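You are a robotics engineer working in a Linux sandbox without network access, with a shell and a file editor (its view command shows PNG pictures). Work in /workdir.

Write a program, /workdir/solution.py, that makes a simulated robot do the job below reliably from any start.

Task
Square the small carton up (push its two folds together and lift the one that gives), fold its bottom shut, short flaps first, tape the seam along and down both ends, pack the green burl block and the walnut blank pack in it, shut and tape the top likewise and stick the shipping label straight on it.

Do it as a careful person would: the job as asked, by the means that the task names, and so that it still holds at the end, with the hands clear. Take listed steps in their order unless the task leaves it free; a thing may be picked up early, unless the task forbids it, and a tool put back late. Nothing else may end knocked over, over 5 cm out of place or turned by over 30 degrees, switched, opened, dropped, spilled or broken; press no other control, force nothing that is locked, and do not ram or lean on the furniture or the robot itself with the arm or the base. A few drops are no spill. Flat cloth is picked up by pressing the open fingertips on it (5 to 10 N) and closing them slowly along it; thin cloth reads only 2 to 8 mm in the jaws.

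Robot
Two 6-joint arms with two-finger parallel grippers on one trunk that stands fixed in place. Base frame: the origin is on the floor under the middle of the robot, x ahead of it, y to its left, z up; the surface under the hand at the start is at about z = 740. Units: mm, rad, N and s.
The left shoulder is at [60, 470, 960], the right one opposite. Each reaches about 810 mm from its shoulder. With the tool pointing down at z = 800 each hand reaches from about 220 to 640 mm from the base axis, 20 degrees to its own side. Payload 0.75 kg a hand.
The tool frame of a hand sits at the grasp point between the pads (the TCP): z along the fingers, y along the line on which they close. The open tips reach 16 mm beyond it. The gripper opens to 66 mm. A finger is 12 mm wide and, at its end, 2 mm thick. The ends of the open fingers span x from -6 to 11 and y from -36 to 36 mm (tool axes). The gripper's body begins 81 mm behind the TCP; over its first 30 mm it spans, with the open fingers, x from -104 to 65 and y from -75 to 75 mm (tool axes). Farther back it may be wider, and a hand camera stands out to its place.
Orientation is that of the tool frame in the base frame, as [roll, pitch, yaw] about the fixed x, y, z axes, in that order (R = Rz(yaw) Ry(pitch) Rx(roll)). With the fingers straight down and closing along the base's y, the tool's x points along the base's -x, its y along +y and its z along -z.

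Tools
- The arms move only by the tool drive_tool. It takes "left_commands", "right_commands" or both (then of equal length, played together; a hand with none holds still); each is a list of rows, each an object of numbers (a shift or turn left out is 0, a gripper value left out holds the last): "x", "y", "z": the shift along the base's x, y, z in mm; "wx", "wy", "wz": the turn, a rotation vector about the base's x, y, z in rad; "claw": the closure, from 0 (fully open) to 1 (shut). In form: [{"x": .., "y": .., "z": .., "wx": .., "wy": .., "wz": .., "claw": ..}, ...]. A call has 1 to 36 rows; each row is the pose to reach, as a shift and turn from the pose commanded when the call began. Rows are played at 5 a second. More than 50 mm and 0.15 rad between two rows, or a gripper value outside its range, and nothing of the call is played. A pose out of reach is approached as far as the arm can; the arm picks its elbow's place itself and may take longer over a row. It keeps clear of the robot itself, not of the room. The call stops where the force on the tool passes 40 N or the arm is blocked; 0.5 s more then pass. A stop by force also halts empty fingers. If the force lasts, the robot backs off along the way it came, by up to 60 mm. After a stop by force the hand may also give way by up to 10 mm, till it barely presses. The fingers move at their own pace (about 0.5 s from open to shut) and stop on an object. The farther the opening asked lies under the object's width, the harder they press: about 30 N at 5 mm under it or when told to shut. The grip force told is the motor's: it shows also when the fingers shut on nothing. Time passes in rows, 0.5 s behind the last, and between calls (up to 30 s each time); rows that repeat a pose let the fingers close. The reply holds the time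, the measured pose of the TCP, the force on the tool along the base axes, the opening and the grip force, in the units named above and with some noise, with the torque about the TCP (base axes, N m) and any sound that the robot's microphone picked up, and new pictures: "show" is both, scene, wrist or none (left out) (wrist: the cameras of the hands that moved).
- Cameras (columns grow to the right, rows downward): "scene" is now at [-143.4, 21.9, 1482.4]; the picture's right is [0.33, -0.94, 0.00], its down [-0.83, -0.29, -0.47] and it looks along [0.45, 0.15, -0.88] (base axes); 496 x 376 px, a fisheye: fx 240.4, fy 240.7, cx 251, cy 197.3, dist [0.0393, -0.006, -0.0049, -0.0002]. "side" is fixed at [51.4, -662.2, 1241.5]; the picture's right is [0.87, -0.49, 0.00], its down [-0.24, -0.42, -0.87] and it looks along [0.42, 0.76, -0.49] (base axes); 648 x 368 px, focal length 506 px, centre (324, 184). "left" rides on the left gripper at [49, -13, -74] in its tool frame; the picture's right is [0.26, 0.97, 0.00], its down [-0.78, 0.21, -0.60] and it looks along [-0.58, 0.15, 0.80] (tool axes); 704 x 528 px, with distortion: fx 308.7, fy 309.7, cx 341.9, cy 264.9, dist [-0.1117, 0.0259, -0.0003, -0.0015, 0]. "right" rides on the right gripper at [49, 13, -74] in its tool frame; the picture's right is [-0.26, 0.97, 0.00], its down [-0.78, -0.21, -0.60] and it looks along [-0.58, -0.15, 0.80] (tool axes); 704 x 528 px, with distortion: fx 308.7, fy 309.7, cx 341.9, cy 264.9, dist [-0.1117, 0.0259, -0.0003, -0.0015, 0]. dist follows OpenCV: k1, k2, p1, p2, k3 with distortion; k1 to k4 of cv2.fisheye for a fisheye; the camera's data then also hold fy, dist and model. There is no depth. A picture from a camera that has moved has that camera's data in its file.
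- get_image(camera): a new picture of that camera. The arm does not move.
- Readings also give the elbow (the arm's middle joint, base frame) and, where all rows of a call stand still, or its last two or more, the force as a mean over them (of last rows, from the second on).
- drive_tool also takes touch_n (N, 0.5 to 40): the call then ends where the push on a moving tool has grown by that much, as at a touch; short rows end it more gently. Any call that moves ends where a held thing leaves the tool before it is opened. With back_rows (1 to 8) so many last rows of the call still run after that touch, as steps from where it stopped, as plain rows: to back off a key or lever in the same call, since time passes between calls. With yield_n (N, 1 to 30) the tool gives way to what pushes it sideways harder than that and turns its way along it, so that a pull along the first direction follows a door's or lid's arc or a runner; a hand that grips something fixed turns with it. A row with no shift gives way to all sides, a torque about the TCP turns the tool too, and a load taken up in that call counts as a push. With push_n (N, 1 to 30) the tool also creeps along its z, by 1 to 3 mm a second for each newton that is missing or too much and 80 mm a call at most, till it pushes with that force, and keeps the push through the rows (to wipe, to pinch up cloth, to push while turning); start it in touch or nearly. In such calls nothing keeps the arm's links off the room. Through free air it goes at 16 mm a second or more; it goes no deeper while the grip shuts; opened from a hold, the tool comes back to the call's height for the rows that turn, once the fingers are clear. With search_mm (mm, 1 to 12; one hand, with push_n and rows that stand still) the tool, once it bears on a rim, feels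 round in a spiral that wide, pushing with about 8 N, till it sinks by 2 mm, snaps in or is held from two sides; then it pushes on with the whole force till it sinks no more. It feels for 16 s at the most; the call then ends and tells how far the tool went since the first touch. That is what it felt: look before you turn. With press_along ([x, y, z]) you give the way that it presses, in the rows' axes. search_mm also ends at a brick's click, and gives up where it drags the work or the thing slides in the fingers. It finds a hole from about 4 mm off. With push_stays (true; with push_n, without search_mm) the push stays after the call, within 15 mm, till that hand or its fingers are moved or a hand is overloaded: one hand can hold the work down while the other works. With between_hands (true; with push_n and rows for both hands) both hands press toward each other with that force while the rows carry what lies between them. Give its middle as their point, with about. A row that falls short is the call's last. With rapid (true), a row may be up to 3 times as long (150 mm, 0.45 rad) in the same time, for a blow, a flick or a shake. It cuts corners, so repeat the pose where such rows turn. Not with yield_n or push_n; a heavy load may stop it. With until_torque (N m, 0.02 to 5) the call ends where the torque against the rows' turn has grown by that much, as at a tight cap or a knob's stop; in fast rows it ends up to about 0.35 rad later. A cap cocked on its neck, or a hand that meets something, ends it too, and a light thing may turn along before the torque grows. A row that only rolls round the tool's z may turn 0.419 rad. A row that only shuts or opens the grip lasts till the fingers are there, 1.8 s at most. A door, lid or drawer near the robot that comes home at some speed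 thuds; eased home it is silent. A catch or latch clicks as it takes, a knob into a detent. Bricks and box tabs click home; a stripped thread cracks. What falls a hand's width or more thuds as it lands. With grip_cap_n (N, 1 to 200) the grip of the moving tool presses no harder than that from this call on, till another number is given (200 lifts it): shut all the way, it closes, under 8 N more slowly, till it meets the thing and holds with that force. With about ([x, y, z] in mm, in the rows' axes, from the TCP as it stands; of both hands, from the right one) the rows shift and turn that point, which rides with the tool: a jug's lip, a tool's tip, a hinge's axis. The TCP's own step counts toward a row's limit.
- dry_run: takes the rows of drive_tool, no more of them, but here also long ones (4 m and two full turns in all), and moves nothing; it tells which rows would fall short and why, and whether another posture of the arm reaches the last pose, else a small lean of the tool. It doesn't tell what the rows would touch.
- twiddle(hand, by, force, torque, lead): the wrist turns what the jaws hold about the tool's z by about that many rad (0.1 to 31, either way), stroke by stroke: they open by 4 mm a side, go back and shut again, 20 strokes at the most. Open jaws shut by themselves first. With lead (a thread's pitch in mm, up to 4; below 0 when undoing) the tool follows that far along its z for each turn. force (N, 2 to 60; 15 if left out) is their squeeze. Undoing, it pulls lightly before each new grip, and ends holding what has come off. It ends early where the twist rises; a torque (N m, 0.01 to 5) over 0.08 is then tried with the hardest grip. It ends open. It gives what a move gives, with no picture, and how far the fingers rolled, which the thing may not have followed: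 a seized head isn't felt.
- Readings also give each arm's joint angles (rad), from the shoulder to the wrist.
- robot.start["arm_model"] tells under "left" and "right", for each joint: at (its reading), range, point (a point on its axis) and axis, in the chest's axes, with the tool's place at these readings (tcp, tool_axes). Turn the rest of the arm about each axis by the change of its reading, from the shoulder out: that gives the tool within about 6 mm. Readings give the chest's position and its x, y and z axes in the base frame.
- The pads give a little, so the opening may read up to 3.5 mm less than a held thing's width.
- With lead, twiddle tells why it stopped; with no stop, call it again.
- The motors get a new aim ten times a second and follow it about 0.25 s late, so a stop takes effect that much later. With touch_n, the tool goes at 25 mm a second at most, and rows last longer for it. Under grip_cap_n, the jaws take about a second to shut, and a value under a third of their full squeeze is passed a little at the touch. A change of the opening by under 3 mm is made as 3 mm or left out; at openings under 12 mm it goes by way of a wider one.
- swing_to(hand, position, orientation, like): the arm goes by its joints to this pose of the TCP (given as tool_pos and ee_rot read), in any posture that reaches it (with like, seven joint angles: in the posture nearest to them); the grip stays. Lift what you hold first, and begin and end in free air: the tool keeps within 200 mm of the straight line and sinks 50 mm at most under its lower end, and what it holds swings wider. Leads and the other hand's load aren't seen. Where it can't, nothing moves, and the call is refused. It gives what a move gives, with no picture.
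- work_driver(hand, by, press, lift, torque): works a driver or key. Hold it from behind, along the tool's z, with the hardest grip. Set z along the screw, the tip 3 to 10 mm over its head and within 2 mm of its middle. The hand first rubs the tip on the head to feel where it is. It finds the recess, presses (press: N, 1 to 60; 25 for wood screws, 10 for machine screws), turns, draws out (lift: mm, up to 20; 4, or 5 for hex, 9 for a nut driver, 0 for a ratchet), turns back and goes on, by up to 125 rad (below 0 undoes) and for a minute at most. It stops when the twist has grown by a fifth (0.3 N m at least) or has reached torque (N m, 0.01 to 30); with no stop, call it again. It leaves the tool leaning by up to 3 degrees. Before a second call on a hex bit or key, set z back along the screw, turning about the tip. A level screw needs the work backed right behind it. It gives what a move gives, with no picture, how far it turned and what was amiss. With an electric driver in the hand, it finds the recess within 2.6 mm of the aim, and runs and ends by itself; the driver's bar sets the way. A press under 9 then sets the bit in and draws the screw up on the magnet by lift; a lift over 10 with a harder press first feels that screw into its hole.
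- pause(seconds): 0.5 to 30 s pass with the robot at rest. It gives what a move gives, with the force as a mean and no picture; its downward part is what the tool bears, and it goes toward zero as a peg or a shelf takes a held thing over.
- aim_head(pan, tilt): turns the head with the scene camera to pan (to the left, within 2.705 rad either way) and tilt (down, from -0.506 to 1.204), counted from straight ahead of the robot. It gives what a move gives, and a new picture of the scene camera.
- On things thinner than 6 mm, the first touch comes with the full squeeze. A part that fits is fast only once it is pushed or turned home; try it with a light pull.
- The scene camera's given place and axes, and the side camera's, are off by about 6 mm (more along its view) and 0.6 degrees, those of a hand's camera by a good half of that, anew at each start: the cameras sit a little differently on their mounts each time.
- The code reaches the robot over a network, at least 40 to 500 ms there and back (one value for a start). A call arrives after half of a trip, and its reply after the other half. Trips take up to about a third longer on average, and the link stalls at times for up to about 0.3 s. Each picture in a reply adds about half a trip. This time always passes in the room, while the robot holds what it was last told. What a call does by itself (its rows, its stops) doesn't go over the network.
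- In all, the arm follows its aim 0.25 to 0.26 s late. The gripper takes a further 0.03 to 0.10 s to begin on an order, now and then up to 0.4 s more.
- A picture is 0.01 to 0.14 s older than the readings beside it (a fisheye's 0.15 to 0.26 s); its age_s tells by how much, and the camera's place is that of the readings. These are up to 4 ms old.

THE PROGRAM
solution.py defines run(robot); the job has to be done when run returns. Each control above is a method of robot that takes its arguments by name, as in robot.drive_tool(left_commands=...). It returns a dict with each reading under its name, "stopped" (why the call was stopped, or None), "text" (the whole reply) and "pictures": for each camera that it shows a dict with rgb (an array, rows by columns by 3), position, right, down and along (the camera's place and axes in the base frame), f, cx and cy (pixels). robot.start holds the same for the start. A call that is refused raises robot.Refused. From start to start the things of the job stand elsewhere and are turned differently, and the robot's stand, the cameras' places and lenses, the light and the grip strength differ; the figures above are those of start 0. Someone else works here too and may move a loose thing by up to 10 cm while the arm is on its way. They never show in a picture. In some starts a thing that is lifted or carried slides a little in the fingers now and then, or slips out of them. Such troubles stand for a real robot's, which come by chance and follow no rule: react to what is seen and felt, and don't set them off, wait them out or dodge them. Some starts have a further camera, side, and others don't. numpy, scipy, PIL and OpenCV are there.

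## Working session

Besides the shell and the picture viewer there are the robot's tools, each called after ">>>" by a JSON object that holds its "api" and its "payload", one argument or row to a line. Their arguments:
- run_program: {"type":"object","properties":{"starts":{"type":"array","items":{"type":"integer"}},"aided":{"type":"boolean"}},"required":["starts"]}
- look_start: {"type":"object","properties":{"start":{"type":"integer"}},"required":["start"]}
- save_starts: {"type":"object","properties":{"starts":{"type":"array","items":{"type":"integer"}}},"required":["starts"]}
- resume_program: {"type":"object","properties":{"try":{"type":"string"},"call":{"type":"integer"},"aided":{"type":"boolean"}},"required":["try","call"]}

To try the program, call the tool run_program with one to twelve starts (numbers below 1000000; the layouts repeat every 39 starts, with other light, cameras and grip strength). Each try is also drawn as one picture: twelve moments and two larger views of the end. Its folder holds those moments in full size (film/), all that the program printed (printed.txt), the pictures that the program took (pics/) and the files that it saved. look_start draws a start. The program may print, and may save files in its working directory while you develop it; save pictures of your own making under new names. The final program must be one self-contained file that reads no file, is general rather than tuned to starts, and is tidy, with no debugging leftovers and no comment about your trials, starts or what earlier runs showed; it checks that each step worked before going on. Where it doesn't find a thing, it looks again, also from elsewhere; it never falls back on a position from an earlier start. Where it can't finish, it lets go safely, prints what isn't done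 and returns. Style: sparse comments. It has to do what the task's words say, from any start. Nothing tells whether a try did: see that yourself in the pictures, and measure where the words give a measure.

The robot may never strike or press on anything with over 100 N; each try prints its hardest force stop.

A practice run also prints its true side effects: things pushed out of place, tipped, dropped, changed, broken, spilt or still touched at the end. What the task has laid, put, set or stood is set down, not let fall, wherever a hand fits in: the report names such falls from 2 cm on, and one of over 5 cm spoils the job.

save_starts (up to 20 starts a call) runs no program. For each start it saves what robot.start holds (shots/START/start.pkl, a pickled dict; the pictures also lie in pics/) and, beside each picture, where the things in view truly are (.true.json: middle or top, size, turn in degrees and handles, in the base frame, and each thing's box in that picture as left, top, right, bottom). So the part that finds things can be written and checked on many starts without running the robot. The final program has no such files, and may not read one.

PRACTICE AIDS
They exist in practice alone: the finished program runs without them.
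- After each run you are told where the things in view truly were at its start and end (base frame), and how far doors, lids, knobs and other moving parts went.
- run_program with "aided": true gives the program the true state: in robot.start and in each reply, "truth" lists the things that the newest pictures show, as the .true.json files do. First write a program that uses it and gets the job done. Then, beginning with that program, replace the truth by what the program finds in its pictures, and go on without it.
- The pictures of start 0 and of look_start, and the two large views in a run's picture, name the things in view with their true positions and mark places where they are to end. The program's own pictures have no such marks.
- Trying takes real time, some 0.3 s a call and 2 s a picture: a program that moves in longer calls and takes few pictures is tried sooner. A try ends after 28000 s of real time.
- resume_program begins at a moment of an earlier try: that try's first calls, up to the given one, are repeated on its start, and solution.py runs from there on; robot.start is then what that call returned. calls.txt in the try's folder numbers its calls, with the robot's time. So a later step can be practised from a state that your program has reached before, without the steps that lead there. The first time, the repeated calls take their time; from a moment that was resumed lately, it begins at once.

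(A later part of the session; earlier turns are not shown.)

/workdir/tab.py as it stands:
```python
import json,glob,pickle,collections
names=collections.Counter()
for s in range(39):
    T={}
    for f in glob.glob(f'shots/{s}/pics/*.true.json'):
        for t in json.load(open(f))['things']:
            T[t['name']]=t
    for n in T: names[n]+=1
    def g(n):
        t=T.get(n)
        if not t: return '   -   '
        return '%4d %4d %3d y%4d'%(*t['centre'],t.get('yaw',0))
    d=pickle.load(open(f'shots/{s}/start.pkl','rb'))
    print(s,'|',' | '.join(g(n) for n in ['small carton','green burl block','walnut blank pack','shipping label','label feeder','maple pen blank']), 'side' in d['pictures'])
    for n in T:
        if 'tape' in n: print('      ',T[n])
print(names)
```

```bash
cd /workdir && cat src/e_moves.py
```

```text
def tilted(side, tilt, turn=0):
    """Fingers leaning in from the arm's own side. Turn 0 closes along y, 90 has the camera outside, -90 inside."""
    s = SIGN[side]
    return rot(X, s * tilt) @ rot(Z, s * turn) @ DOWN


def tip(p, R, offset=(0, 0, 16)):
    return pose(np.asarray(p, float) - R @ np.asarray(offset, float), R)


def drag(rig, C, D):
    """Slide the flat carton from the pose C to D under both hands."""
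    L, R = rig.left, rig.right
    spots = {L: tip((0, 40, 10), tilted("left", 30, -90)), R: tip((0, -170, 12), tilted("right", 20, 90))}
    rig.travel({a: shifted(C @ T, Z * 120) for a, T in spots.items()}, {L: 40, R: 40})
    rig.drive({a: [shifted(C @ T, Z * 12)] for a, T in spots.items()})
    rig.push({a: [C @ T] for a, T in spots.items()}, efforts={L: -7 * Z, R: -7 * Z}, speed=40)
    way = [blend(C, D, s) for s in np.linspace(0, 1, 6)[1:]]
    pull = unit(D[:3, 3] - C[:3, 3] + 1e-6) * 4
    rig.push({a: [W @ T for W in way] for a, T in spots.items()}, efforts={L: pull - 7 * Z, R: pull - 7 * Z}, speed=80, spin=0.4)
    rig.push({a: [shifted(D @ T, Z * 70)] for a, T in spots.items()})


def fold_at(deg):
    """The right fold in the flat carton's frame when the walls stand at deg, and the way from it to the left fold."""
    a = math.radians(deg)
    p = vec(0, -LONG / 2 - SHORT * math.cos(a), CARD + SHORT * math.sin(a))
    return p, unit(vec(0, LONG / 2, CARD) - p)


def crack_open(rig, C, effort=30):
    """Push the folds together and lift the right one. Returns the left hand's poses as a stop, or None if it slipped."""
    L, R = rig.left, rig.right
    ey, edges = C[:3, 1], {L: vec(3.5, 0, 16), R: vec(-3.5, 0, 16)}

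    def left(y, z, tilt=26):
        return C @ tip((0, y, z), tilted("left", tilt, -90), edges[L])

    def right(y, z, tilt=17):
        return C @ tip((0, y, z), tilted("right", tilt, 90), edges[R])

    def places():
        return [apply(inv(C), apply(a.read, edges[a])) for a in (L, R)]

    rig.travel({L: left(122, 90), R: right(-277, 90)}, {L: 40, R: 40})
    rig.drive({L: [left(122, 12)], R: [right(-277, 12)]})
    for a in (L, R):
        rig.go(a, shifted(a.goal, -25 * Z), touch_n=4)
    rig.push({L: [L.goal], R: [R.goal]}, efforts={L: -12 * Z, R: -4 * Z})
    l, r = places()
    rig.push({R: [right(-240, r[2])]}, efforts={R: 4 * ey - 3 * Z}, speed=30)
    l[1], r[1] = (p[1] for p in places())
    rig.push({L: [left(*l[1:])], R: [right(*r[1:])]}, efforts={L: -effort * ey - 14 * Z, R: effort * ey - 3 * Z}, speed=25)
    state(rig, 'pressed')
    if L.force @ ey < 10 or R.force @ ey > -10:
        return None
    angles = [8, 14, 22, 32, 42, 50]
    forces = [effort, effort, 24, 20, 18, 18]
    start = fold_at(2)[0]
    arc = {t: right(*(r + fold_at(t)[0] - start)[1:], 17 - 0.3 * t) for t in angles}
    rig.push({L: [left(*l[1:])] * 6, R: list(arc.values())},
             efforts={L: [-f * ey - 12 * Z for f in forces], R: [f * C[:3, :3] @ fold_at(t)[1] for t, f in zip(angles, forces)]}, speed=45)
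    snap(rig, 'arc', ('scene',))
    rig.push({L: [left(*l[1:])] * 3, R: [arc[32], arc[22], arc[14]]}, efforts={L: [-f * ey - 10 * Z for f in (10, 6, 3)], R: [f * ey for f in (10, 6, 0)]}, speed=80)
    rig.push({L: [left(*l[1:], 37)], R: [shifted(arc[14], -35 * ey)]}, efforts={L: -10 * Z})
    return left(*l[1:], 37), l[1] - LONG / 2


def fork(C, deg, width=40, back=0):
    """The right hand with a finger on either side of the raised fold."""
    tilt = np.interp(deg, (95, 140), (40, 22))
    t, a = math.radians(tilt), math.radians(max(deg, 90 - tilt))
    upper = fold_at(deg)[0] + vec(0, width * (math.cos(t) + math.sin(t) / math.tan(a)) - 3, CARD)
    return C @ tip(upper, tilted("right", tilt), (0, width / 2, 16 + back))


def raise_walls(rig, C, stop):
    L, R = rig.left, rig.right
    ey = C[:3, 1]
    rig.go(R, shifted(R.goal, 40 * Z))
    rig.travel({R: shifted(fork(C, 17, back=55), -10 * ey)}, {R: 40})
    rig.go(R, shifted(fork(C, 17), -10 * ey), speed=60)
    snap(rig, 'forked', ('scene',))
    angles = [17, 22, 30, 45, 60, 75, 90]
    forces = [6, 12, 13, 14, 14, 13, 12]
    rig.push({L: [stop] * 7, R: [fork(C, t) for t in angles]},
             efforts={L: [-0.6 * f * ey - 12 * Z for f in forces], R: [f * C[:3, :3] @ fold_at(t)[1] for t, f in zip(angles, forces)]}, speed=70)
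    snap(rig, 'up', ('scene',))
    rig.push({R: [fork(C, 93)]}, efforts={R: 7 * ey - 20 * Z}, speed=40)
    snap(rig, 'down', ('scene',))
    rig.push({L: [stop, shifted(stop, 25 * ey + 6 * Z), shifted(stop, 50 * ey + 70 * Z), shifted(stop, 190 * ey + 170 * Z)]})
    snap(rig, 'left out', ('scene',))


def overbend(rig, C, angle):
    R, ey = rig.right, C[:3, 1]
    angles = np.linspace(100, angle, 5)
    rig.push({R: [fork(C, t) for t in angles]}, efforts={R: [5 * ey - np.interp(t, (100, 120), (18, 12)) * Z for t in angles]}, speed=60, hold=3)
    snap(rig, 'over', ('scene',))
    rig.push({R: [fork(C, t) for t in np.linspace(angle, 80, 6)[1:]] + [fork(C, 80, back=60)]}, speed=80)


def tumble_paths(start, end, width, top, angles, tilts):
    """Both hands' ways, and the directions that they squeeze in."""
    way = [(blend(start, end, s) @ pose(R=rot(Y, np.interp(s, (0, 1), angles))), np.interp(s, (0, 1), tilts)) for s in np.linspace(0, 1, 9)]
    way = way[:1] + [(shifted(W, (top - W[2, 3]) * Z), t) for W, t in way] + [(shifted(way[-1][0], -3 * Z), tilts[1])]
    paths = {a: [W @ tip((0, -s * width / 2, 0), tilted(a, t, 90)) for W, t in way] for a, s in SIGN.items()}
    return paths, {a: np.array([s * W[:3, 1] for W, t in way]) for a, s in SIGN.items()}


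def tumble(rig, *plan, squeeze=16):
    """Squeeze the carton between both hands and tip it over about y.

    It goes between level frames midway between the fingertips; at an angle of 0 the hands lie flat."""
    L, R = rig.left, rig.right
    paths, inward = ({a: d[a.side] for a in (L, R)} for d in tumble_paths(*plan))
    rig.travel({a: posture(a.side, shifted(p[0], -30 * inward[a][0] + 90 * Z), *p) for a, p in paths.items()}, {L: 50, R: 50})
    rig.drive({a: [shifted(p[0], -25 * inward[a][0])] for a, p in paths.items()})
    rig.push({a: p[:1] for a, p in paths.items()}, speed=50)
    rig.push({a: p[:1] for a, p in paths.items()}, efforts={a: squeeze * f[0] for a, f in inward.items()})
    snap(rig, 'squeezed', ('scene',))
    rig.push({a: p[1:6] for a, p in paths.items()}, efforts={a: squeeze * f[1:6] for a, f in inward.items()}, speed=120)
    snap(rig, 'half', ('scene',))
    rig.push({a: p[6:-1] for a, p in paths.items()}, efforts={a: squeeze * f[6:-1] for a, f in inward.items()}, speed=120)
    snap(rig, 'turned', ('scene', 'side'))
    rig.push({a: p[-1:] for a, p in paths.items()}, efforts={a: squeeze * f[-1] for a, f in inward.items()}, speed=50)
    snap(rig, 'set', ('scene',))
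    rig.push({a: [a.goal, shifted(a.goal, -25 * f[-1]), shifted(a.goal, -70 * f[-1] + 110 * Z)] for a, f in inward.items()})


def leaning(toward, tilt, camera=-X):
    """Tool axes with the wrist leaning by tilt toward a level direction."""
    return aim(-(Z * math.cos(math.radians(tilt)) + unit(toward) * math.sin(math.radians(tilt))), camera)


def easiest(side, *choices):
    """The first of these paths that the arm follows with ease, or else the least hard one."""
    scores = []
    for path in choices:
        scores.append(ease(side, path)[0])
        if scores[-1] > 0.2:
            break
    return choices[int(np.argmax(scores))]


def on_flap(B, out, deg, r, off=0.0):
    """A point on the outer face of the flap that looks out along this axis of the rim B, when it is folded in by deg."""
    b = math.radians(deg)
    hinge = out * SHORT / 2 if out[1] else out * LONG / 2 - Z * CARD
    up, face = Z * math.cos(b) - out * math.sin(b), out * math.cos(b) + Z * math.sin(b)
    return apply(B, hinge + up * r + face * CARD + out * off)


def swivel(rig, A, B, flare=0):
    """Turn the standing carton from A to B by the long flap on its -y side. The frames lie level with the hinges."""
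    R = rig.right
    way = [A] + [shifted(blend(A, B, s), 6 * Z) for s in np.linspace(0, 1, 7)] + [B]
    hinge = pose((0, -SHORT / 2 - CARD / 2, 0), rot(X, flare))
    grips = [hinge @ pose(52 * Z, rot(Z, turn) @ DOWN @ rot(Y, slant)) for slant in (0, -20, 20) for turn in (0, 180)]
    path = easiest("right", *([A @ G @ pose(-60 * Z)] + [W @ G for W in way] + [B @ G @ pose(-60 * Z)] for G in grips))
    rig.travel({R: posture("right", *path)}, {R: 60})
    rig.go(R, path[1], speed=100)
    rig.go(R, opening=0, hold=5, grip_cap_n=20)
    snap(rig, 'gripped', ('scene',))
    rig.go(R, *path[2:-1], speed=100)
    rig.go(R, opening=50, hold=3)
    rig.go(R, path[-1])


def flap_paths(B, left, steps, width, pad=1, slants=(0, 15, -15, 28, -28), shift=0):
    """Both hands' ways for pushing two opposite flaps with the outer (1) or the inner (-1) finger's pad.

    A step holds the flap's angle, the radius of the touch, a distance off the flap and the tool's tilt."""
    paths = {}
    for side, out in (("left", left), ("right", -left)):
        way, choices = B[:3, :3] @ out, []
        camera = np.cross(Z, way)
        camera *= np.sign(camera @ (shoulder(side) - B[:3, 3]))
        for slant in slants:
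            for c in (camera, -camera):
                axes = [leaning(way, step[3], c) @ rot(Y, -slant) for step in steps]
                finger = vec(0, np.sign(axes[0][:, 1] @ way) * pad * width / 2, 16)
                choices.append([tip(on_flap(B, out, *step[:3]) - c * shift, A, finger) for step, A in zip(steps, axes)])
        paths[side] = easiest(side, *choices)
    return paths


def spread_paths(B):
    steps = [(0, 115, -16, 25), (0, 56, -16, 25)] + [(5 - t, 56, 0, 25 + t / 10) for t in (10, 30, 55, 75)] + [(-30, 58, 0, 28), (-15, 125, 0, 25)]
    return flap_paths(B, Y, steps, 44, -1)


def short_paths(B):
    steps = ((0, 105, 15, 24), (0, 56, 15, 24), (0, 56, 0, 24), (25, 56, 0, 24), (50, 54, 0, 24), (75, 50, 0, 24),
             (100, 46, 0, 24), (125, 48, 0, 18), (145, 50, 0, 12), (160, 50, 0, 10), (125, 48, 0, 18), (95, 48, 0, 24), (20, 70, 0, 24), (-10, 95, 0, 24))
    return flap_paths(B, -X, steps, 36, slants=(10, 15), shift=9)


def long_paths(B, flare):
    steps = [(-flare, 110, 15, 28), (-flare, 56, 15, 28)] + [(t, 56, 0, 28) for t in np.linspace(-flare, 0, 3)]
    return flap_paths(B, Y, steps + [(25, 56, 0, 30), (50, 52, 0, 36), (72, 46, 0, 42), (92, 40, 0, 44)], 30)


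def approach(rig, paths, opening):
    paths = {a: paths[a.side] for a in (rig.left, rig.right)}
    rig.travel({a: posture(a.side, *p) for a, p in paths.items()}, {a: opening for a in paths})
    return paths


def spread_flaps(rig, B):
    paths = approach(rig, spread_paths(B), 44)
    rig.push({a: p[1:-2] for a, p in paths.items()}, speed=80, hold=3)
    snap(rig, 'spread', ('scene',))
    rig.push({a: p[-2:] for a, p in paths.items()})


def fold_short_flaps(rig, B):
    paths = approach(rig, short_paths(B), 36)
    rig.push({a: p[1:5] for a, p in paths.items()}, speed=80)
    snap(rig, 'short50', ('scene',))
    outward = {a: SIGN[a.side] * B[:3, 0] for a in paths}
    rig.push({a: p[5:10] for a, p in paths.items()}, speed=80,
             efforts={a: [7 * (math.sin(t) * d - math.cos(t) * Z) for t in np.radians([0, 10, 35, 55, 70])] for a, d in outward.items()})
    rig.call("pause", seconds=12)
    snap(rig, 'short140', ('scene', 'side'))
    rig.push({a: p[10:] for a, p in paths.items()})


def fold_long_flaps(rig, B, flare=0):
    paths = approach(rig, long_paths(B, flare), 30)
    rig.push({a: p[1:7] for a, p in paths.items()}, speed=80)
    snap(rig, 'long50', ('scene',))
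    rig.push({a: p[7:] for a, p in paths.items()}, speed=80)
    rig.push({a: p[-1:] for a, p in paths.items()}, efforts={a: -8 * Z for a in paths}, hold=2)
    snap(rig, 'long90', ('scene', 'side'))


def block_grip(height):
    """The hand leans along the block, which it takes off its middle so that the camera fits into the carton."""
    return pose((-30, 0, height + 2), leaning(X, 28, X))


def packing(B, floor, height):
    """The way over the left flap and down into the middle of the carton, with the block across the seam."""
    G = pose(vec(*B[:2, 3], floor), B[:3, :3] @ rot(Z, 90)) @ block_grip(height)
    top, left = (B[2, 3] + FLAP + 15 - floor) * Z, B[:3, 1]
    return [shifted(G, d) for d in (top + 120 * left, top + 15 * left, top - 60 * Z, 15 * Z, -2 * Z)]


def carry_block(rig, A, height, put):
    L = rig.left
    take = easiest("left", *([shifted(G, 90 * Z), G, shifted(G, 120 * Z)] for G in (A @ pose(R=rot(Z, t)) @ block_grip(height) for t in (0, 180))))
    rig.travel({L: posture("left", *take)}, {L: 66})
    rig.go(L, take[1], speed=100)
    rig.go(L, opening=0, hold=4, grip_cap_n=200)
    snap(rig, 'gripped', ('scene',))
    if not 36 < L.opening < 50:
        rig.go(L, opening=66, hold=2)
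        rig.go(L, take[2])
        return False
    L.carry(1.5, balls=[(*apply(inv(block_grip(height)), (x, 0, height / 2)), 28) for x in (-45, 0, 45)])
    rig.go(L, take[2])
    rig.travel({L: posture("left", *put)})
    snap(rig, 'above', ('scene',))
    rig.go(L, *put[1:-1], speed=100)
    rig.go(L, put[-1], speed=40)
    snap(rig, 'down', ('scene', 'side'))
    L.carry()
    rig.go(L, opening=62, hold=2)
    rig.go(L, *put[-2::-1])
    return True


def rest(rig, *arms):
    rig.travel({a: pose((300, -400 * SIGN[a.side], 1040), DOWN) for a in arms or (rig.left, rig.right)})


def straddling(B, x=-68):
    toward = B[:3, :3] @ rot(Z, -20) @ -X
    axes = leaning(toward, 28, toward)
    finger = vec(0, 35 * np.sign(axes[:, 1] @ B[:3, 1]), 16)
    return [tip(on_flap(B, Y, deg, r, off) + B[:3, 0] * (x + 12), axes, finger) for deg, r, off in ((30, 50, 40), (35, 50, 5), (55, 47, 0), (75, 44, 0), (90, 42, 0))]


def straddle(rig, B):
    """Hold both long flaps down with the left hand; the right one lets go."""
    L, R, way = rig.left, rig.right, straddling(B)
    rig.push({L: [L.goal, shifted(L.goal, 35 * Z + 20 * B[:3, 1]), shifted(L.goal, 85 * Z + 25 * B[:3, 1])]})
    rig.travel({L: posture("left", *way)}, {L: 66})
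    rig.push({L: way[1:]}, speed=60)
    rig.push({L: way[-1:]}, efforts={L: -14 * Z})
    rig.push({R: [R.goal, shifted(R.goal, 60 * Z - 60 * B[:3, 1])]})


ROLLER, ROLLER_R = vec(141.5, -50.5, 29), 12.0
GUN_BALLS = ((39, 8, 29, 60), (125, -38, 29, 40), (-130, -17, 29, 25))
GUN_GRIP = pose((-38, -17, 33), rot(Y, -45) @ rot(Z, 180) @ DOWN)


def turn_gun(rig, A, B):
    R, G = rig.right, pose((-40, -17, 33), DOWN)
    way = [shifted(A @ G, 80 * Z), A @ G] + [shifted(blend(A @ G, B @ G, s), 4 * Z) for s in np.linspace(0, 1, 7)] + [B @ G, shifted(B @ G, 80 * Z)]
    rig.travel({R: posture("right", shifted(way[0], 60 * Z), *way)}, {R: 50})
    rig.go(R, *way[:2])
    rig.go(R, opening=0, hold=4, grip_cap_n=200)
    rig.go(R, *way[2:-1], effort=2 * Z)
    rig.go(R, opening=50, hold=2)
    rig.go(R, way[-1])


def raising(A, G):
    """The hand's way from the lying gun to the hanging one. The nose stays on the table while it would else sink in the jaws."""
    nose, way = apply(A, (150, -17, 0)), []
    for deg in np.linspace(0, 90, 10):
        W = pose(nose, rot(A[:3, 1], deg)) @ pose(-nose) @ A @ G
        way.append(shifted(W, ((A @ G)[:3, 3] - W[:3, 3]) * (0.7, 0.7, 0) + Z * max(deg - 55, 0) * 1.5))
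    return way


def take_gun(rig, A):
    R, way = rig.right, raising(A, GUN_GRIP)
    rig.travel({R: posture("right", shifted(way[0], 80 * Z), *way)}, {R: 50})
    rig.go(R, way[0])
    rig.go(R, opening=0, hold=4, grip_cap_n=200)
    R.carry(3)
    rig.go(R, *way[1:7], speed=100)
    R.carry(5, *apply(inv(GUN_GRIP), [(20, 0, 29), ROLLER]), [(*apply(inv(GUN_GRIP), b[:3]), b[3]) for b in GUN_BALLS])
    rig.go(R, *way[7:], shifted(way[-1], 130 * Z))


def gun_at(B, G, x, z, lean, y=0.0):
    """The tool's pose with the gun's roller at x, y, z over the shut carton and its handle leaning toward the far end."""
    axes = rot(Y, lean) @ np.column_stack([-Z, X, -Y])
    return B @ pose(vec(x, y, z + CARD) - axes @ ROLLER, axes) @ G


def put_gun(rig, A, G):
    R, way = rig.right, raising(A, G)
    rig.travel({R: shifted(way[-1], 110 * Z)})
    rig.go(R, *way[:6:-1])
    R.carry(3)
    rig.go(R, *way[6::-1], speed=100)
    R.carry()
    rig.go(R, shifted(way[0], -2 * Z))
    rig.go(R, opening=50, hold=2)
    rig.go(R, shifted(way[0], 80 * Z))


def tape_seam(rig, B, G):
    L, R = rig.left, rig.right
    ex, ey = B[:3, 0], B[:3, 1]
    off = np.zeros(3)

    def at(x, z, lean):
        return shifted(gun_at(B, G, x, z, lean), off)

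    def rips():
        count = sum("rip" in s for s in rig.sounds)
        rig.sounds.clear()
        return count

    rig.travel({R: posture("right", at(150, 40, 10), at(130, -55, 12), at(0, 12, 10), at(-130, 8, -60), at(-126, -55, -60))})
    B, G = gsnap(rig, 'above', ('scene', 'side'))
    rig.go(R, at(145, -10, 12), at(140, -55, 12), speed=100)
    rig.go(R, at(126, -55, 12), speed=30)
    off += rig.seat(R, -9 * ex)
    gsnap(rig, 'pressed')
    rips()
    rig.go(R, at(126, -10, 12), at(125, 22, 10), effort=-9 * ex, speed=30)
    gsnap(rig, 'over, rips %d' % rips(), ('scene', 'left'))
    rig.drive({R: [at(108, 20, 10), at(100, 12, 10)]}, efforts={R: [-2 * ex, -3 * Z - 2 * ex]}, speed=30)
    off += rig.seat(R, -7 * Z)
    gsnap(rig, 'on top')
    rig.go(R, at(10, 12, 10), effort=-7 * Z - 2 * ex, speed=50)
    gsnap(rig, 'half, rips %d' % rips(), ('scene', 'left', 'side'))
    side = tip(apply(B, (0, 58, CARD)), tilted("left", 42, -90))
    rig.go(L, L.goal, shifted(L.goal, 25 * Z + 10 * Y - 15 * ex))
    rig.go(L, shifted(side, 40 * Z + 25 * Y - 50 * ex), opening=40)
    rig.go(L, shifted(side, 10 * Z), side, speed=60)
    rig.seat(L, -18 * Z)
    gsnap(rig, 'left aside', ('scene', 'side'))
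    rig.go(R, at(-95, 12, 5), effort=-7 * Z - 2 * ex, speed=50)
    gsnap(rig, 'near end, rips %d' % rips(), ('scene',))
    rig.drive({R: [at(-108, 12, -25), at(-122, 10, -50), at(-136, 4, -60), at(-128, -10, -60)]}, efforts={R: [-7 * Z - 2 * ex, -4 * Z - 2 * ex, -2 * Z, 2 * ex]}, speed=30)
    gsnap(rig, 'corner', ('scene', 'side'))
    off += rig.seat(R, 10 * ex)
    gsnap(rig, 'seated', ('scene',))
    rig.go(R, at(-128, -58, -60), effort=10 * ex, speed=25)
    gsnap(rig, 'near wall, rips %d' % rips(), ('scene', 'side'))
    rig.go(R, at(-129, -58, -42), at(-137, -58, -26), effort=8 * ex, speed=30, spin=0.4)
    gsnap(rig, 'tilted')
    rig.go(R, at(-170, -45, -20), speed=40)
    rig.go(R, at(-180, 45, -20), gun_at(B, G, -150, 70, 0, -120))
    gsnap(rig, 'away', ('scene', 'side'))
    rig.go(L, L.goal, shifted(L.goal, 40 * Z), shifted(L.goal, 80 * ey + 80 * Z))
```

```bash
cd /workdir && cat src/dev.py ex/gunlib.py ex/k1.py ex/k2.py ex/k3.py ex/l1.py ex/i9.py ex/j3.py mk.sh p.sh last.sh lib.py
```

```text
import pickle, json
np.set_printoptions(precision=1, suppress=True, linewidth=200)
LOG = []
import builtins
_OUT = []
def print(*a):
    _OUT.append(' '.join(str(x) for x in a))
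SEEN = {}
def tstr(r):
    out = []
    for t in r.get('truth', []):
        n = t['name']
        if n.startswith('small carton ') and 'now' in t:
            if t['now'] not in (0, 178): out.append('%s=%.1f' % (''.join(w[0] for w in n.split()[2:]) if 'back' not in n else 'K' + ''.join(w[0] for w in n.split()[3:]), t['now']))
        elif n in ('small carton', 'red tape gun', 'shipping label') or 'tape' in n:
            if n != 'small carton' and SEEN.get(n) == (t['centre'], t['yaw'], t['tilt']): continue
            SEEN[n] = (t['centre'], t['yaw'], t['tilt'])
            out.append('%s%s y%d t%d;' % (n.split()[-1], [int(a) for a in t['centre']], t['yaw'], t['tilt']))
    return ' '.join(sorted(out))
class Spy:
    def __init__(self, robot):
        self.r, self.start, self.Refused, self.n = robot, robot.start, robot.Refused, 0
        self.truth = {t['name']: t for t in robot.start.get('truth', [])}
        self.fresh = robot.start
        self.last = robot.start
    def __getattr__(self, name):
        f = getattr(self.r, name)
        def g(**a):
            r = f(**a)
            self.n += 1
            self.fresh = r
            if 'left_tool_pos' in r: self.last = r
            for t in r.get('truth', []): self.truth[t['name']] = t
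            LOG.append(dict(n=self.n, name=name, args=a, reply={k: v for k, v in r.items() if k != 'pictures'},
                            pics={c: {k: v for k, v in p.items() if k != 'rgb'} for c, p in r.get('pictures', {}).items()}))
            if r.get('stopped'): print('  [%d] STOPPED %s' % (self.n, r['stopped'][:95]))
            for k in r:
                if 'sound' in k or 'heard' in k or 'short' in k: print('  [%d] %s: %s' % (self.n, k, r[k]))
            return r
        return g
def state(rig, tag=''):
    s = '[%d t=%.0f] %s' % (rig.robot.n, rig.last['time_s'], tag)
    for a in (rig.left, rig.right):
        s += ' | %s p%s e%s F%s g%.0f' % (a.side[0].upper(), a.read[:3, 3].round().astype(int), (a.read[:3, 3] - a.goal[:3, 3]).round().astype(int), a.force.round().astype(int), a.opening)
    print(s)
def snap(rig, tag='', cams=('side',)):
    try:
        seen(rig, tag, cams)
    except Exception:
        print('      ', tstr(rig.robot.fresh))
def run(robot):
    rig = Rig(Spy(robot))
    try:
        experiment(rig)
    except Exception:
        import traceback
        print(traceback.format_exc()[-700:])
    finally:
        open('out.txt', 'w').write('\n'.join(_OUT) + '\n')
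        pickle.dump(LOG, open('log.pkl', 'wb'))

CAM0 = {'right': pose([49, 13, -74], np.column_stack([[-0.26, 0.97, 0], [-0.78, -0.21, -0.60], [-0.58, -0.15, 0.80]])),
       'left': pose([49, -13, -74], np.column_stack([[0.26, 0.97, 0], [-0.78, 0.21, -0.60], [-0.58, 0.15, 0.80]]))}
for _T in CAM0.values():
    _u, _, _vt = np.linalg.svd(_T[:3, :3]); _T[:3, :3] = _u @ _vt
def dev_view(side, target, d, dist, up=None, off=22):
    """tool pose so that the camera looks at target from direction d (target above the fingers in the picture)"""
    d = unit(d)
    best = None
    for roll in ([0] if up is not None else range(0, 360, 15)):
        C = pose(np.array(target) + d * dist, aim(-d, np.cross(up if up is not None else Z + 0.01 * X, d)) @ rot(Z, roll) @ rot(X, -off))
        T = C @ inv(CAM0[side])
        for q in inverse(side, T)[:1]:
            low = min(apply(T, [[x, y, z] for x in (-104, 65) for y in (-75, 75) for z in (-81, -111)] + [[0, 36, 16], [0, -36, 16]])[:, 2])
            sc = min(margin(q), 0.3) - 0.1 * abs(q[3]) - 0.03 * abs(q[5]) + min(low - 800, 0) / 100
            if best is None or sc > best[0]: best = (sc, T, q, low)
    return best
def flat_frame(rig):
    t = rig.robot.truth['small carton']
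    return pose([t['centre'][0], t['centre'][1], 740], rot(Z, t['yaw'] + 90))
def theta(rig):
    rig.picture('scene')
    for t in rig.robot.fresh.get('truth', []):
        if t['name'] == 'small carton left wall': return t['now']
        if t['name'] == 'small carton back wall': return 180 - t['now']
    return -1
def sync(rig, arm, d=(0, 0, 0)):
    rig.swing(arm, shifted(arm.read, d), like=arm.q)
def gun_frame(rig):
    t = rig.robot.truth['red tape gun']
    return pose([t['centre'][0], t['centre'][1], 740], rot(Z, t['yaw']))
def gun(rig, cams=('right', 'scene', 'side')):
    for cam in cams:
        rig.picture(cam)
        for t in rig.robot.fresh.get('truth', []):
            if t['name'] == 'red tape gun':
                return 'gun(%s) c%s yaw%d tilt%d h%s z%s' % (cam, np.array(t['centre']).astype(int), t['yaw'], t['tilt'], np.array(t['handles'][0]).astype(int), np.array(t['foot_top_z']).astype(int))
    return 'gun unseen'
NAMES = ['front', 'left', 'back', 'right']
def true_box(rig, cams=('scene',), show=True):
    """pose of the carton (z to its top), wall angle, flap angles from the truth"""
    seen = {}
    for c in cams:
        rig.picture(c)
        seen.update({t['name']: t for t in rig.robot.fresh.get('truth', [])})
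    T = rig.robot.truth
    get = lambda n, d=0: T['small carton ' + n]['now'] if 'small carton ' + n in T else d
    ang = next((seen['small carton %s wall' % n]['now'] if n != 'back' else 180 - seen['small carton back wall']['now'] for n in NAMES[1:] if 'small carton %s wall' % n in seen), get('left wall', 90))
    up, lo = [get(n + ' top flap') for n in NAMES], [get(n + ' bottom flap') for n in NAMES]
    names = ['small carton'] + ['small carton %s wall' % n for n in NAMES[1:]] + ['small carton %s %s flap' % (n, e) for e in ('top', 'bottom') for n in NAMES]
    pairs = [(P[0][:3, 3], seen[n]['centre']) for n, P in zip(names, panels(ang, up, lo)) if n in seen]
    A, B = (np.array(a, float) for a in zip(*pairs))
    Rm = Rotation.align_vectors(B - B.mean(0), A - A.mean(0))[0].as_matrix()
    F = pose(B.mean(0) - Rm @ A.mean(0), Rm)
    P = np.vstack([apply(T_, [h * (a, b, 1) for a in (1, -1) for b in (1, -1)]) for T_, h in panels(ang, up, lo)])
    rig.obstacles['carton'] = (F @ pose((P.max(0) + P.min(0)) / 2), (P.max(0) - P.min(0)) / 2)
    if show:
        f = lambda e: ' '.join('%.0f' % seen[n]['now'] if n in seen else '-' for n in ['small carton %s %s flap' % (k, e) for k in NAMES])
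        print('      box', F[:3, 3].round().astype(int), 'x', (Rm[:, 0] * 100).round().astype(int), 'z', (Rm[:, 2] * 100).round().astype(int), 'ang %.1f' % ang, 'bot', f('bottom'), 'top', f('top'), 'n%d res %.1f' % (len(A), np.abs(apply(F, A) - B).max()))
    return F, ang
def level(F):
    """the level frame at F's origin whose x is the nearest to the base's x among F's horizontal axes"""
    best = max((s * F[:3, i] for i in range(3) for s in (1, -1)), key=lambda v: v[0])
    return pose(F[:3, 3], rot(Z, math.degrees(math.atan2(best[1], best[0]))))
def seen(rig, tag='', cams=('scene',)):
    state(rig, tag)
    return true_box(rig, cams)
def rim(F, near=X):
    """level frame at the upper hinges, x along the seam"""
    x = F[:3, 0] * np.sign(F[:3, 0] @ near)
    return pose(F[:3, 3] + Z * DEEP / 2, rot(Z, math.degrees(math.atan2(x[1], x[0]))))
def thing(rig, name):
    t = rig.robot.truth[name]
    return pose([t['centre'][0], t['centre'][1], t['foot_top_z'][0]], rot(Z, t['yaw']))
def blocks(rig):
    print('      ', [(t['name'][:5], t['centre'], t['yaw'], t['tilt']) for t in rig.robot.fresh['truth'] if t['name'] in ('green burl block', 'walnut blank pack')])
def watch(rig, target, d, dist, off=20, side='left'):
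    b = dev_view(side, target, d, dist, off=off)
    rig.swing(getattr(rig, side), b[1], like=b[2])
def grip_true(rig):
    t = rig.robot.truth['red tape gun']
    c, h = np.array(t['centre'], float), np.array(t['handles'][0], float)
    Rm = Rotation.align_vectors([unit(h - c), -rig.right.read[:3, 1]], [unit(vec(-94, -17, 0)), Y], weights=[10, 1])[0].as_matrix()
    G = pose(c - Rm @ vec(0, 0, 29), Rm)
    return G, inv(G) @ rig.right.read
def gsnap(rig, tag, cams=('scene',)):
    F, ang = true_box(rig, cams, show=False)
    B = rim(F)
    G, rel = grip_true(rig)
    W = inv(B) @ G
    R = rig.right
    r = rig.last
    print('[%d] %s: box %s %.1f | roller %s lean %.0f roll %.0f | grip %s phi %.0f pry %.0f g%.1f | e%s F%s M%s' % (rig.robot.n, tag, B[:2, 3].round().astype(int), math.degrees(math.atan2(B[1, 0], B[0, 0])),
        (apply(W, ROLLER) - CARD * Z).round().astype(int), math.degrees(math.atan2(-W[0, 0], -W[2, 0])), math.degrees(math.asin(W[1, 0])), rel[:3, 3].round().astype(int), math.degrees(math.atan2(rel[0, 2], -rel[2, 2])),
        math.degrees(math.asin(rel[0, 1])), R.opening, (B[:3, :3].T @ (R.read[:3, 3] - R.goal[:3, 3])).round().astype(int), (B[:3, :3].T @ R.force).round().astype(int), (B[:3, :3].T @ r['right_moment'] * 100).round().astype(int)))
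    return B, rel
def holding(rig):
    rig.right.carry(5, *apply(inv(GUN_GRIP), [(20, 0, 29), ROLLER]))
def adopt(arm, effort):
    arm.cmd = arm.command(arm.q, effort, 0); arm.effort = effort
def experiment(rig):
    L, R = rig.left, rig.right
    holding(rig)
    adopt(L, -14 * Z)
    sync(rig, R)
    B, G = gsnap(rig, 'now', ('scene', 'side'))
    rig.go(L, L.goal, shifted(L.goal, 40 * Z), shifted(L.goal, 150 * Y + 100 * Z))
    rig.go(R, gun_at(B, G, -100, 60, 0, -250))
    put_gun(rig, pose((440, -600, 740), rot(Z, -125)), G)
    rig.go(R, shifted(R.goal, 100 * Z))
    F, ang = seen(rig, 'gun down')
    tumble(rig, shifted(level(F), -15 * Z), pose((365, -100, TABLE + CARD + DEEP / 2 + 15)), SHORT + 2 * CARD, 925, (180, 0), (104, 78))
    F, ang = seen(rig, 'flipped')
    spread_flaps(rig, rim(F))
    F, ang = seen(rig, 'spread', ('scene', 'side'))
    print([t for t in rig.robot.truth.values() if 'inside' in t['name'] or 'tape' in t['name']])
def experiment(rig):
    L, R = rig.left, rig.right
    F, ang = seen(rig, 'start')
    swivel(rig, rim(F), pose((345, -70, 845), rot(Z, 3)))
    F, ang = seen(rig, 'swivelled')
    spread_flaps(rig, rim(F))
    F, ang = seen(rig, 'spread')
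    rest(rig)
    floor = TABLE + CARD
    for name, h in (('green burl block', 34), ('walnut blank pack', 22)):
        while not carry_block(rig, thing(rig, name), h, packing(rim(F), floor, h)):
            rig.picture('scene'); blocks(rig)
        floor += h
        F, ang = seen(rig, 'packed', ('scene', 'side')); blocks(rig)
    rest(rig, L)
    swivel(rig, rim(F), pose((365, -85, 845), rot(Z, -37)), 27)
    F, ang = seen(rig, 'swivelled', ('scene', 'side')); blocks(rig)
    fold_short_flaps(rig, rim(F))
    F, ang = seen(rig, 'shorts', ('scene', 'side'))
    fold_long_flaps(rig, rim(F), 30)
    F, ang = seen(rig, 'longs', ('scene', 'side'))
    straddle(rig, rim(F))
    F, ang = seen(rig, 'straddled', ('scene', 'side'))
def experiment(rig):
    L, R = rig.left, rig.right
    L.goal, L.effort = L.read, -20 * Z
    F, ang = seen(rig, 'start')
    rest(rig, R)
    rig.picture('scene')
    A = gun_frame(rig)
    take_gun(rig, A)
    B, G = gsnap(rig, 'taken', ('scene', 'side'))
    tape_seam(rig, B, GUN_GRIP)
    B, G = gsnap(rig, 'taped', ('scene', 'side'))
    put_gun(rig, pose((450, -540, 740), rot(Z, -125)), GUN_GRIP)
    rest(rig)
    F, ang = seen(rig, 'end', ('scene', 'side'))
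def experiment(rig):
    L, R = rig.left, rig.right
    rest(rig)
    rig.call('aim_head', pan=0.0, tilt=0.85)
    T = rig.robot.truth
    print(T['shipping label'], T.get('label feeder'), T.get('carton leaflet'))
    c = np.array(T['shipping label']['centre'], float)
    watch(rig, c, vec(-1, 0.2, 0.5), 190); rig.picture('left')
    watch(rig, c - 40 * X, vec(-1, 0.6, 0.02), 190); rig.picture('left')
    watch(rig, c - 40 * X, vec(-0.3, 1, 0.15), 170); rig.picture('left')
    rest(rig, L)
    c = np.array(T['carton leaflet']['centre'], float)
    watch(rig, c + vec(-50, -90, -50), vec(-1, -0.2, 0.8), 200, side='right'); rig.picture('right')
def experiment(rig):
    L, R = rig.left, rig.right
    holding(rig)
    sync(rig, R)
    adopt(L, -14 * Z)
    B, G = gsnap(rig, 'above', ('scene', 'side'))
    ex = B[:3, 0]
    P = lambda x, z, lean: gun_at(B, G, x, z, lean)
    N = 7
    rig.go(R, P(142, -10, 12), P(134, -55, 12), speed=100)
    gsnap(rig, 'off wall')
    rig.go(R, P(126, -55, 12), speed=30)
    rig.go(R, effort=-N * ex)
    gsnap(rig, 'pressed')
    rig.go(R, P(126, -20, 12), effort=-N * ex, speed=30)
    gsnap(rig, 'wall')
    rig.go(R, P(124, 22, 10), effort=-N * ex, speed=30)
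    gsnap(rig, 'over', ('scene', 'left'))
    rig.drive({R: [P(108, 20, 10), P(104, 12, 10)]}, efforts={R: [-2 * ex, -N * Z - 2 * ex]}, speed=30)
    gsnap(rig, 'on top')
    rig.go(R, P(10, 12, 10), effort=-N * Z - 2 * ex, speed=50)
    B1, G1 = gsnap(rig, 'half', ('scene', 'left', 'side'))
    side = tip(apply(B1, (0, 58, CARD)), tilted('left', 42, -90))
    rig.go(L, L.goal, shifted(L.goal, 25 * Z + 10 * Y - 15 * ex))
    rig.go(L, shifted(side, 40 * Z + 25 * Y - 50 * ex), opening=40)
    rig.go(L, shifted(side, 10 * Z), side, speed=60)
    rig.go(L, effort=-14 * Z)
    gsnap(rig, 'left aside', ('scene', 'side'))
    rig.drive({R: [P(-95, 12, 5)]}, efforts={R: -N * Z - 2 * ex}, speed=50)
    gsnap(rig, 'near end', ('scene',))
    rig.drive({R: [P(-108, 12, -25), P(-122, 10, -50), P(-134, 4, -62)]}, efforts={R: [-N * Z - 2 * ex, -4 * Z - 2 * ex, -2 * Z]}, speed=30)
    gsnap(rig, 'corner', ('scene', 'side'))
    rig.drive({R: [P(-127, -8, -62), P(-126, -55, -62)]}, efforts={R: N * ex - 2 * Z}, speed=30)
    gsnap(rig, 'near wall', ('scene', 'side'))
def experiment(rig):
    L, R = rig.left, rig.right
    holding(rig)
    adopt(L, -14 * Z)
    sync(rig, R)
    B, G = gsnap(rig, 'now', ('scene', 'side'))
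    ex = B[:3, 0]
    P = lambda x, z, lean: gun_at(B, G, x, z, lean)
    rig.go(R, P(-134, -10, -64), P(-126, -10, -64), speed=30)
    gsnap(rig, 'touch')
    for k, f in enumerate((5, 7, 9, 11, 13, 15, 17)):
        rig.go(R, effort=f * ex)
        rig.go(R, P(-126, -18 - 8 * k, -64), effort=f * ex, speed=20)
        gsnap(rig, 'N %d' % f)
    rig.go(R, P(-127, -66, -42), P(-135, -66, -26), effort=8 * ex, speed=30, spin=0.4)
    gsnap(rig, 'tilted')
    rig.go(R, P(-175, -66, -26), speed=40)
    rig.go(R, P(-185, 40, -25), gun_at(B, G, -100, 60, 0, -200))
    gsnap(rig, 'away', ('scene', 'side'))
#!/bin/bash
# mk.sh experiment.py : builds solution.py from src/[a-c]_*.py + dev.py + experiment
cd /workdir; cat src/?_*.py src/dev.py "$@" > solution.py; python3 -m py_compile solution.py
#!/bin/bash
grep -v '^\s*$' $(/workdir/last.sh)out.txt | grep -v "force on the tool changed" | cut -c1-${1:-220}
#!/bin/bash
ls -d /workdir/runs/*/ | tail -1
import json, pickle, glob, sys
exec(open('/workdir/src/a_core.py').read())
from PIL import Image, ImageDraw
np.set_printoptions(precision=1, suppress=True, linewidth=200)
def load(png):
    d = json.load(open(png[:-4] + '.json'))
    d = d.get('camera', d) if isinstance(d.get('camera'), dict) else d
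    d['rgb'] = np.array(Image.open(png).convert('RGB'))
    return d
def ortho(cam, T, u0, u1, v0, v1, s=2.0, grid=20):
    us, vs = np.arange(u0, u1, 1 / s), np.arange(v1, v0, -1 / s)
    U, V = np.meshgrid(us, vs)
    px = cam.project(apply(T, np.stack([U, V, 0 * U], -1))).astype(np.float32)
    im = Image.fromarray(cv2.remap(cam.rgb, px[..., 0], px[..., 1], cv2.INTER_CUBIC))
    d = ImageDraw.Draw(im)
    if grid:
        for u in range(int(math.ceil(u0 / grid)) * grid, int(u1), grid):
            for v in range(int(math.ceil(v0 / grid)) * grid, int(v1), grid):
                x, y = (u - u0) * s, (v1 - v) * s
                d.line([x - 2, y, x + 2, y], fill=(0, 255, 255)); d.line([x, y - 2, x, y + 2], fill=(0, 255, 255))
            d.text(((u - u0) * s - 8, 0), str(u), fill=(255, 255, 0))
        for v in range(int(math.ceil(v0 / grid)) * grid, int(v1), grid): d.text((0, (v1 - v) * s - 5), str(v), fill=(255, 255, 0))
    return im
def stack(ims, out, cols=1):
    W, H = max(i.width for i in ims), max(i.height for i in ims)
    M = Image.new('RGB', (W * cols, H * ((len(ims) + cols - 1) // cols)))
    for k, i in enumerate(ims): M.paste(i, (k % cols * W, k // cols * H))
    M.save(out)
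```

```bash
cd /workdir && python3 tab.py | head -50; ls runs | tail -8; ls runs/064*/pics | head -80 | tr '\n' ' '; cat mont.py
```

```text
0 |  427   -8 742 y -70 |  359  233 757 y 102 |  454  294 751 y -75 |  547  231 815 y -90 |  573  231 777 y -90 |  397  415 785 y -90 True
1 |  395 -135 742 y -90 |  335   65 757 y  -4 |  363  146 751 y -14 |  505  140 815 y -90 |  531  140 777 y -90 |  347  405 785 y -90 True
2 |  420  -85 742 y -86 |  455  148 757 y  54 |  489  310 751 y-104 |  596  250 815 y -70 |  621  259 777 y -70 |  397  505 785 y -90 True
3 |  395 -135 742 y -90 |  372   79 757 y   9 |  317  241 751 y  10 |  505  140 815 y -90 |  531  140 777 y -90 |  347  315 785 y -90 True
4 |  470 -192 742 y -94 |  338   53 757 y -88 |  360  191 751 y 165 |  555  140 815 y -90 |  581  140 777 y -90 |  397  360 785 y -90 True
5 |  495  -35 742 y -90 |  532  128 757 y -17 |  500  262 751 y  75 |  605  240 815 y -90 |  631  240 777 y -90 |  447  460 785 y -90 True
6 |    -    |  353   78 757 y-158 |  385  184 751 y  22 |  589  170 815 y -93 |    -    |  397  360 785 y -90 True
7 |  406 -130 742 y-115 |  342  103 757 y -26 |  395  255 751 y -49 |  547  206 815 y-115 |  570  195 777 y-115 |  347  410 785 y -90 True
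8 |  445  -85 742 y -90 |  348  107 757 y 173 |  347  234 751 y  -1 |  555  190 815 y -90 |  581  190 777 y -90 |  397  455 785 y -90 True
9 |  465 -133 742 y-106 |  395  119 757 y -73 |  518  152 751 y -67 |  635  156 815 y -78 |    -    |  447  365 785 y -90 True
10 |  498 -180 742 y -91 |  393   25 757 y-106 |  283  101 751 y -95 |  546   31 815 y -62 |  569   43 777 y -62 |  347  355 785 y -90 True
11 |  423 -108 742 y -76 |  345  211 757 y-105 |  475  257 751 y-102 |  608   72 815 y-100 |    -    |  397  405 785 y -90 True
12 |  465  -68 742 y-110 |  364  123 757 y-167 |  335  215 751 y   4 |  505  190 815 y -90 |  531  190 777 y -90 |  347  365 785 y -90 True
13 |  438  -68 742 y -87 |  398  131 757 y -40 |  419  268 751 y  25 |  562  233 815 y-112 |    -    |  397  410 785 y -90 True
14 |  455  -50 742 y -66 |  326  163 757 y -74 |  487  288 751 y-105 |  575  227 815 y -88 |  601  228 777 y -88 |  397  460 785 y -90 True
15 |  433  -90 742 y -91 |  418   87 757 y 180 |  356  288 751 y -13 |  511  251 815 y-114 |  535  240 777 y-114 |  397  415 785 y -90 True
16 |  518  -27 742 y -91 |  443  134 757 y -12 |  434  267 751 y-114 |  586  269 815 y -80 |  612  273 777 y -80 |  397  505 785 y -90 True
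17 |  397 -158 742 y -63 |  365   34 757 y -16 |  421  212 751 y 162 |  556   78 815 y -92 |    -    |  397  315 785 y -90 True
18 |  420  -44 742 y -97 |  379  191 757 y  52 |  374  304 751 y 178 |  561  253 815 y-127 |  582  238 777 y-127 |  397  460 785 y -90 True
19 |  418 -161 742 y -90 |  367   51 757 y 137 |  401  192 751 y  69 |  561  112 815 y-110 |    -    |  397  315 785 y -90 True
20 |  322   -3 742 y -88 |  311  202 757 y 121 |  335  360 751 y  14 |  522  292 815 y -86 |  548  294 777 y -86 |  347  510 785 y -90 True
21 |  489  -68 742 y -92 |  350  142 757 y  14 |  345  288 751 y 140 |  514  223 815 y -88 |  540  224 777 y -88 |  397  505 785 y -90 True
22 |  474 -217 742 y-130 |  403   56 757 y -77 |  362  178 751 y-159 |  494   61 815 y -92 |  520   60 777 y -92 |  347  310 785 y -90 True
23 |  369  -76 742 y -73 |  478  152 757 y  83 |  354  194 751 y  53 |  575  149 815 y-106 |    -    |    -    True
24 |  406  -51 742 y -52 |  365  160 757 y 169 |  410  302 751 y -39 |  554  204 815 y-118 |    -    |  397  415 785 y -90 True
25 |  374 -125 742 y -85 |  377   74 757 y-163 |  457  201 751 y -88 |  584  183 815 y-105 |    -    |  397  360 785 y -90 True
26 |  369 -158 742 y -76 |  462   43 757 y-179 |  380  227 751 y 158 |  519  173 815 y-100 |    -    |  347  315 785 y -90 True
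27 |  442  -94 742 y-116 |  369  130 757 y-177 |  388  264 751 y -40 |  527  123 815 y -61 |  550  136 777 y -61 |  347  410 785 y -90 True
28 |  445 -135 742 y -90 |  410  249 757 y-176 |  385  165 751 y   4 |  555  140 815 y -90 |    -    |  397  405 785 y -90 True
29 |  403  -51 742 y -85 |  364  122 757 y-173 |  393  247 751 y -29 |  555  140 815 y -96 |    -    |  397  365 785 y -90 True
30 |  407 -281 742 y -82 |  350  -10 757 y -41 |  517  139 751 y-178 |  548  -20 815 y -88 |    -    |    -    True
31 |  397  -76 742 y -73 |  362  134 757 y   1 |  362  275 751 y  30 |  496  269 815 y -80 |  522  274 777 y -80 |  397  460 785 y -90 True
32 |  417  -20 742 y -84 |  390  190 757 y  -5 |  404  340 751 y  96 |  584  305 815 y-118 |  607  292 777 y-118 |  397  510 785 y -90 True
33 |  447 -105 742 y -76 |  422  104 757 y-149 |  370  255 751 y-141 |  552  172 815 y-102 |    -    |  347  410 785 y -90 True
34 |  415 -138 742 y -77 |  321   84 757 y-152 |  351  203 751 y -30 |  606  128 815 y -85 |  632  130 777 y -85 |  347  410 785 y -90 True
35 |    -    |  396  -19 757 y  98 |  357  135 751 y   6 |  513    1 815 y-117 |    -    |  397  260 785 y -90 True
36 |  482  -85 742 y -98 |  354   90 757 y  72 |  302  256 751 y  79 |  547  172 815 y-103 |  572  166 777 y-103 |  347  455 785 y -90 True
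37 |  464 -100 742 y-104 |  370  108 757 y  86 |  427  240 751 y -10 |  564  179 815 y -69 |  588  188 777 y -69 |  397  405 785 y -90 True
38 |  438  -95 742 y -91 |  416   75 757 y 170 |  405  297 751 y   5 |  505  190 815 y -90 |  531  190 777 y -90 |  347  455 785 y -90 True
Counter({'green burl block': 39, 'small carton inside': 39, 'walnut blank pack': 39, 'shipping label': 39, 'small carton front bottom flap': 39, 'small carton left bottom flap': 39, 'small carton left wall': 38, 'small carton': 37, 'small carton back bottom flap': 37, 'maple pen blank': 37, 'small carton back wall': 35, 'small carton left top flap': 29, 'blue sealing ring': 29, 'small carton front top flap': 25, 'label feeder': 24, 'small carton right bottom flap': 19, 'small carton back top flap': 16, 'small carton right wall': 8, 'push-in hose tail': 2, 'wide steel washer': 2, 'small carton right top flap': 2, 'fittings board': 1, 'carton leaflet': 1})
059_start32
060_start32
061_start32
062_start32
063_start32
064_start32
065_start32
066_start8
286_scene.json 286_scene.png 291_scene.json 291_scene.png 295_scene.json 295_scene.png 299_scene.json 299_scene.png 301_scene.json 301_scene.png 307_scene.json 307_scene.png 310_scene.json 310_scene.png 314_scene.json 314_scene.png 317_scene.json 317_scene.png 320_scene.json 320_scene.png 321_side.json 321_side.png 324_scene.json 324_scene.png 325_side.json 325_side.png 329_scene.json 329_scene.png 332_scene.json 332_scene.png 335_scene.json 335_scene.png 336_side.json 336_side.png 339_scene.json 339_scene.png 340_side.json 340_side.png 345_scene.json 345_scene.png 349_scene.json 349_scene.png 350_side.json 350_side.png 353_scene.json 353_scene.png 356_scene.json 356_scene.png 357_side.json 357_side.png 359_scene.json 359_scene.png 360_side.json 360_side.png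 363_scene.json 363_scene.png 366_scene.json 366_scene.png 367_side.json 367_side.png 368_scene.json 368_scene.png 369_side.json 369_side.png 375_scene.json 375_scene.png 376_side.json 376_side.png #!/usr/bin/env python3
"""mont.py out cols scale files...  (file may end in @x0,y0,x1,y1)"""
import sys,os
from PIL import Image, ImageDraw
def mont(out,cols,scale,files):
    import glob
    files=[g+('@'+f.split('@')[1] if '@' in f else '') for f in files for g in sorted(glob.glob(f.split('@')[0]))]
    ims=[]
    for f in files:
        crop=None
        if '@' in f: f,c=f.split('@'); crop=tuple(map(int,c.split(',')))
        im=Image.open(f).convert('RGB')
        if crop: im=im.crop(crop)
        im=im.resize((int(im.width*scale),int(im.height*scale)),Image.LANCZOS)
        ImageDraw.Draw(im).text((3,3),os.path.basename(f)[:-4],fill=(255,255,0))
        ims.append(im)
    W=max(i.width for i in ims);H=max(i.height for i in ims)
    rows=(len(ims)+cols-1)//cols
    M=Image.new('RGB',(W*cols,H*rows))
    for i,im in enumerate(ims): M.paste(im,((i%cols)*W,(i//cols)*H))
    M.save(out)
if __name__=='__main__':
    mont(sys.argv[1],int(sys.argv[2]),float(sys.argv[3]),sys.argv[4:])
```

```bash
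cd /workdir && ls shots/0 shots/0/pics; python3 mont.py v/a.png 3 1.3 "shots/[0-5]/pics/*scene.png"
```

```text
shots/0:
pics
start.pkl

shots/0/pics:
000_left.json
000_left.png
000_left.true.json
000_right.json
000_right.png
000_right.true.json
000_scene.json
000_scene.png
000_scene.true.json
000_side.json
000_side.png
000_side.true.json
```

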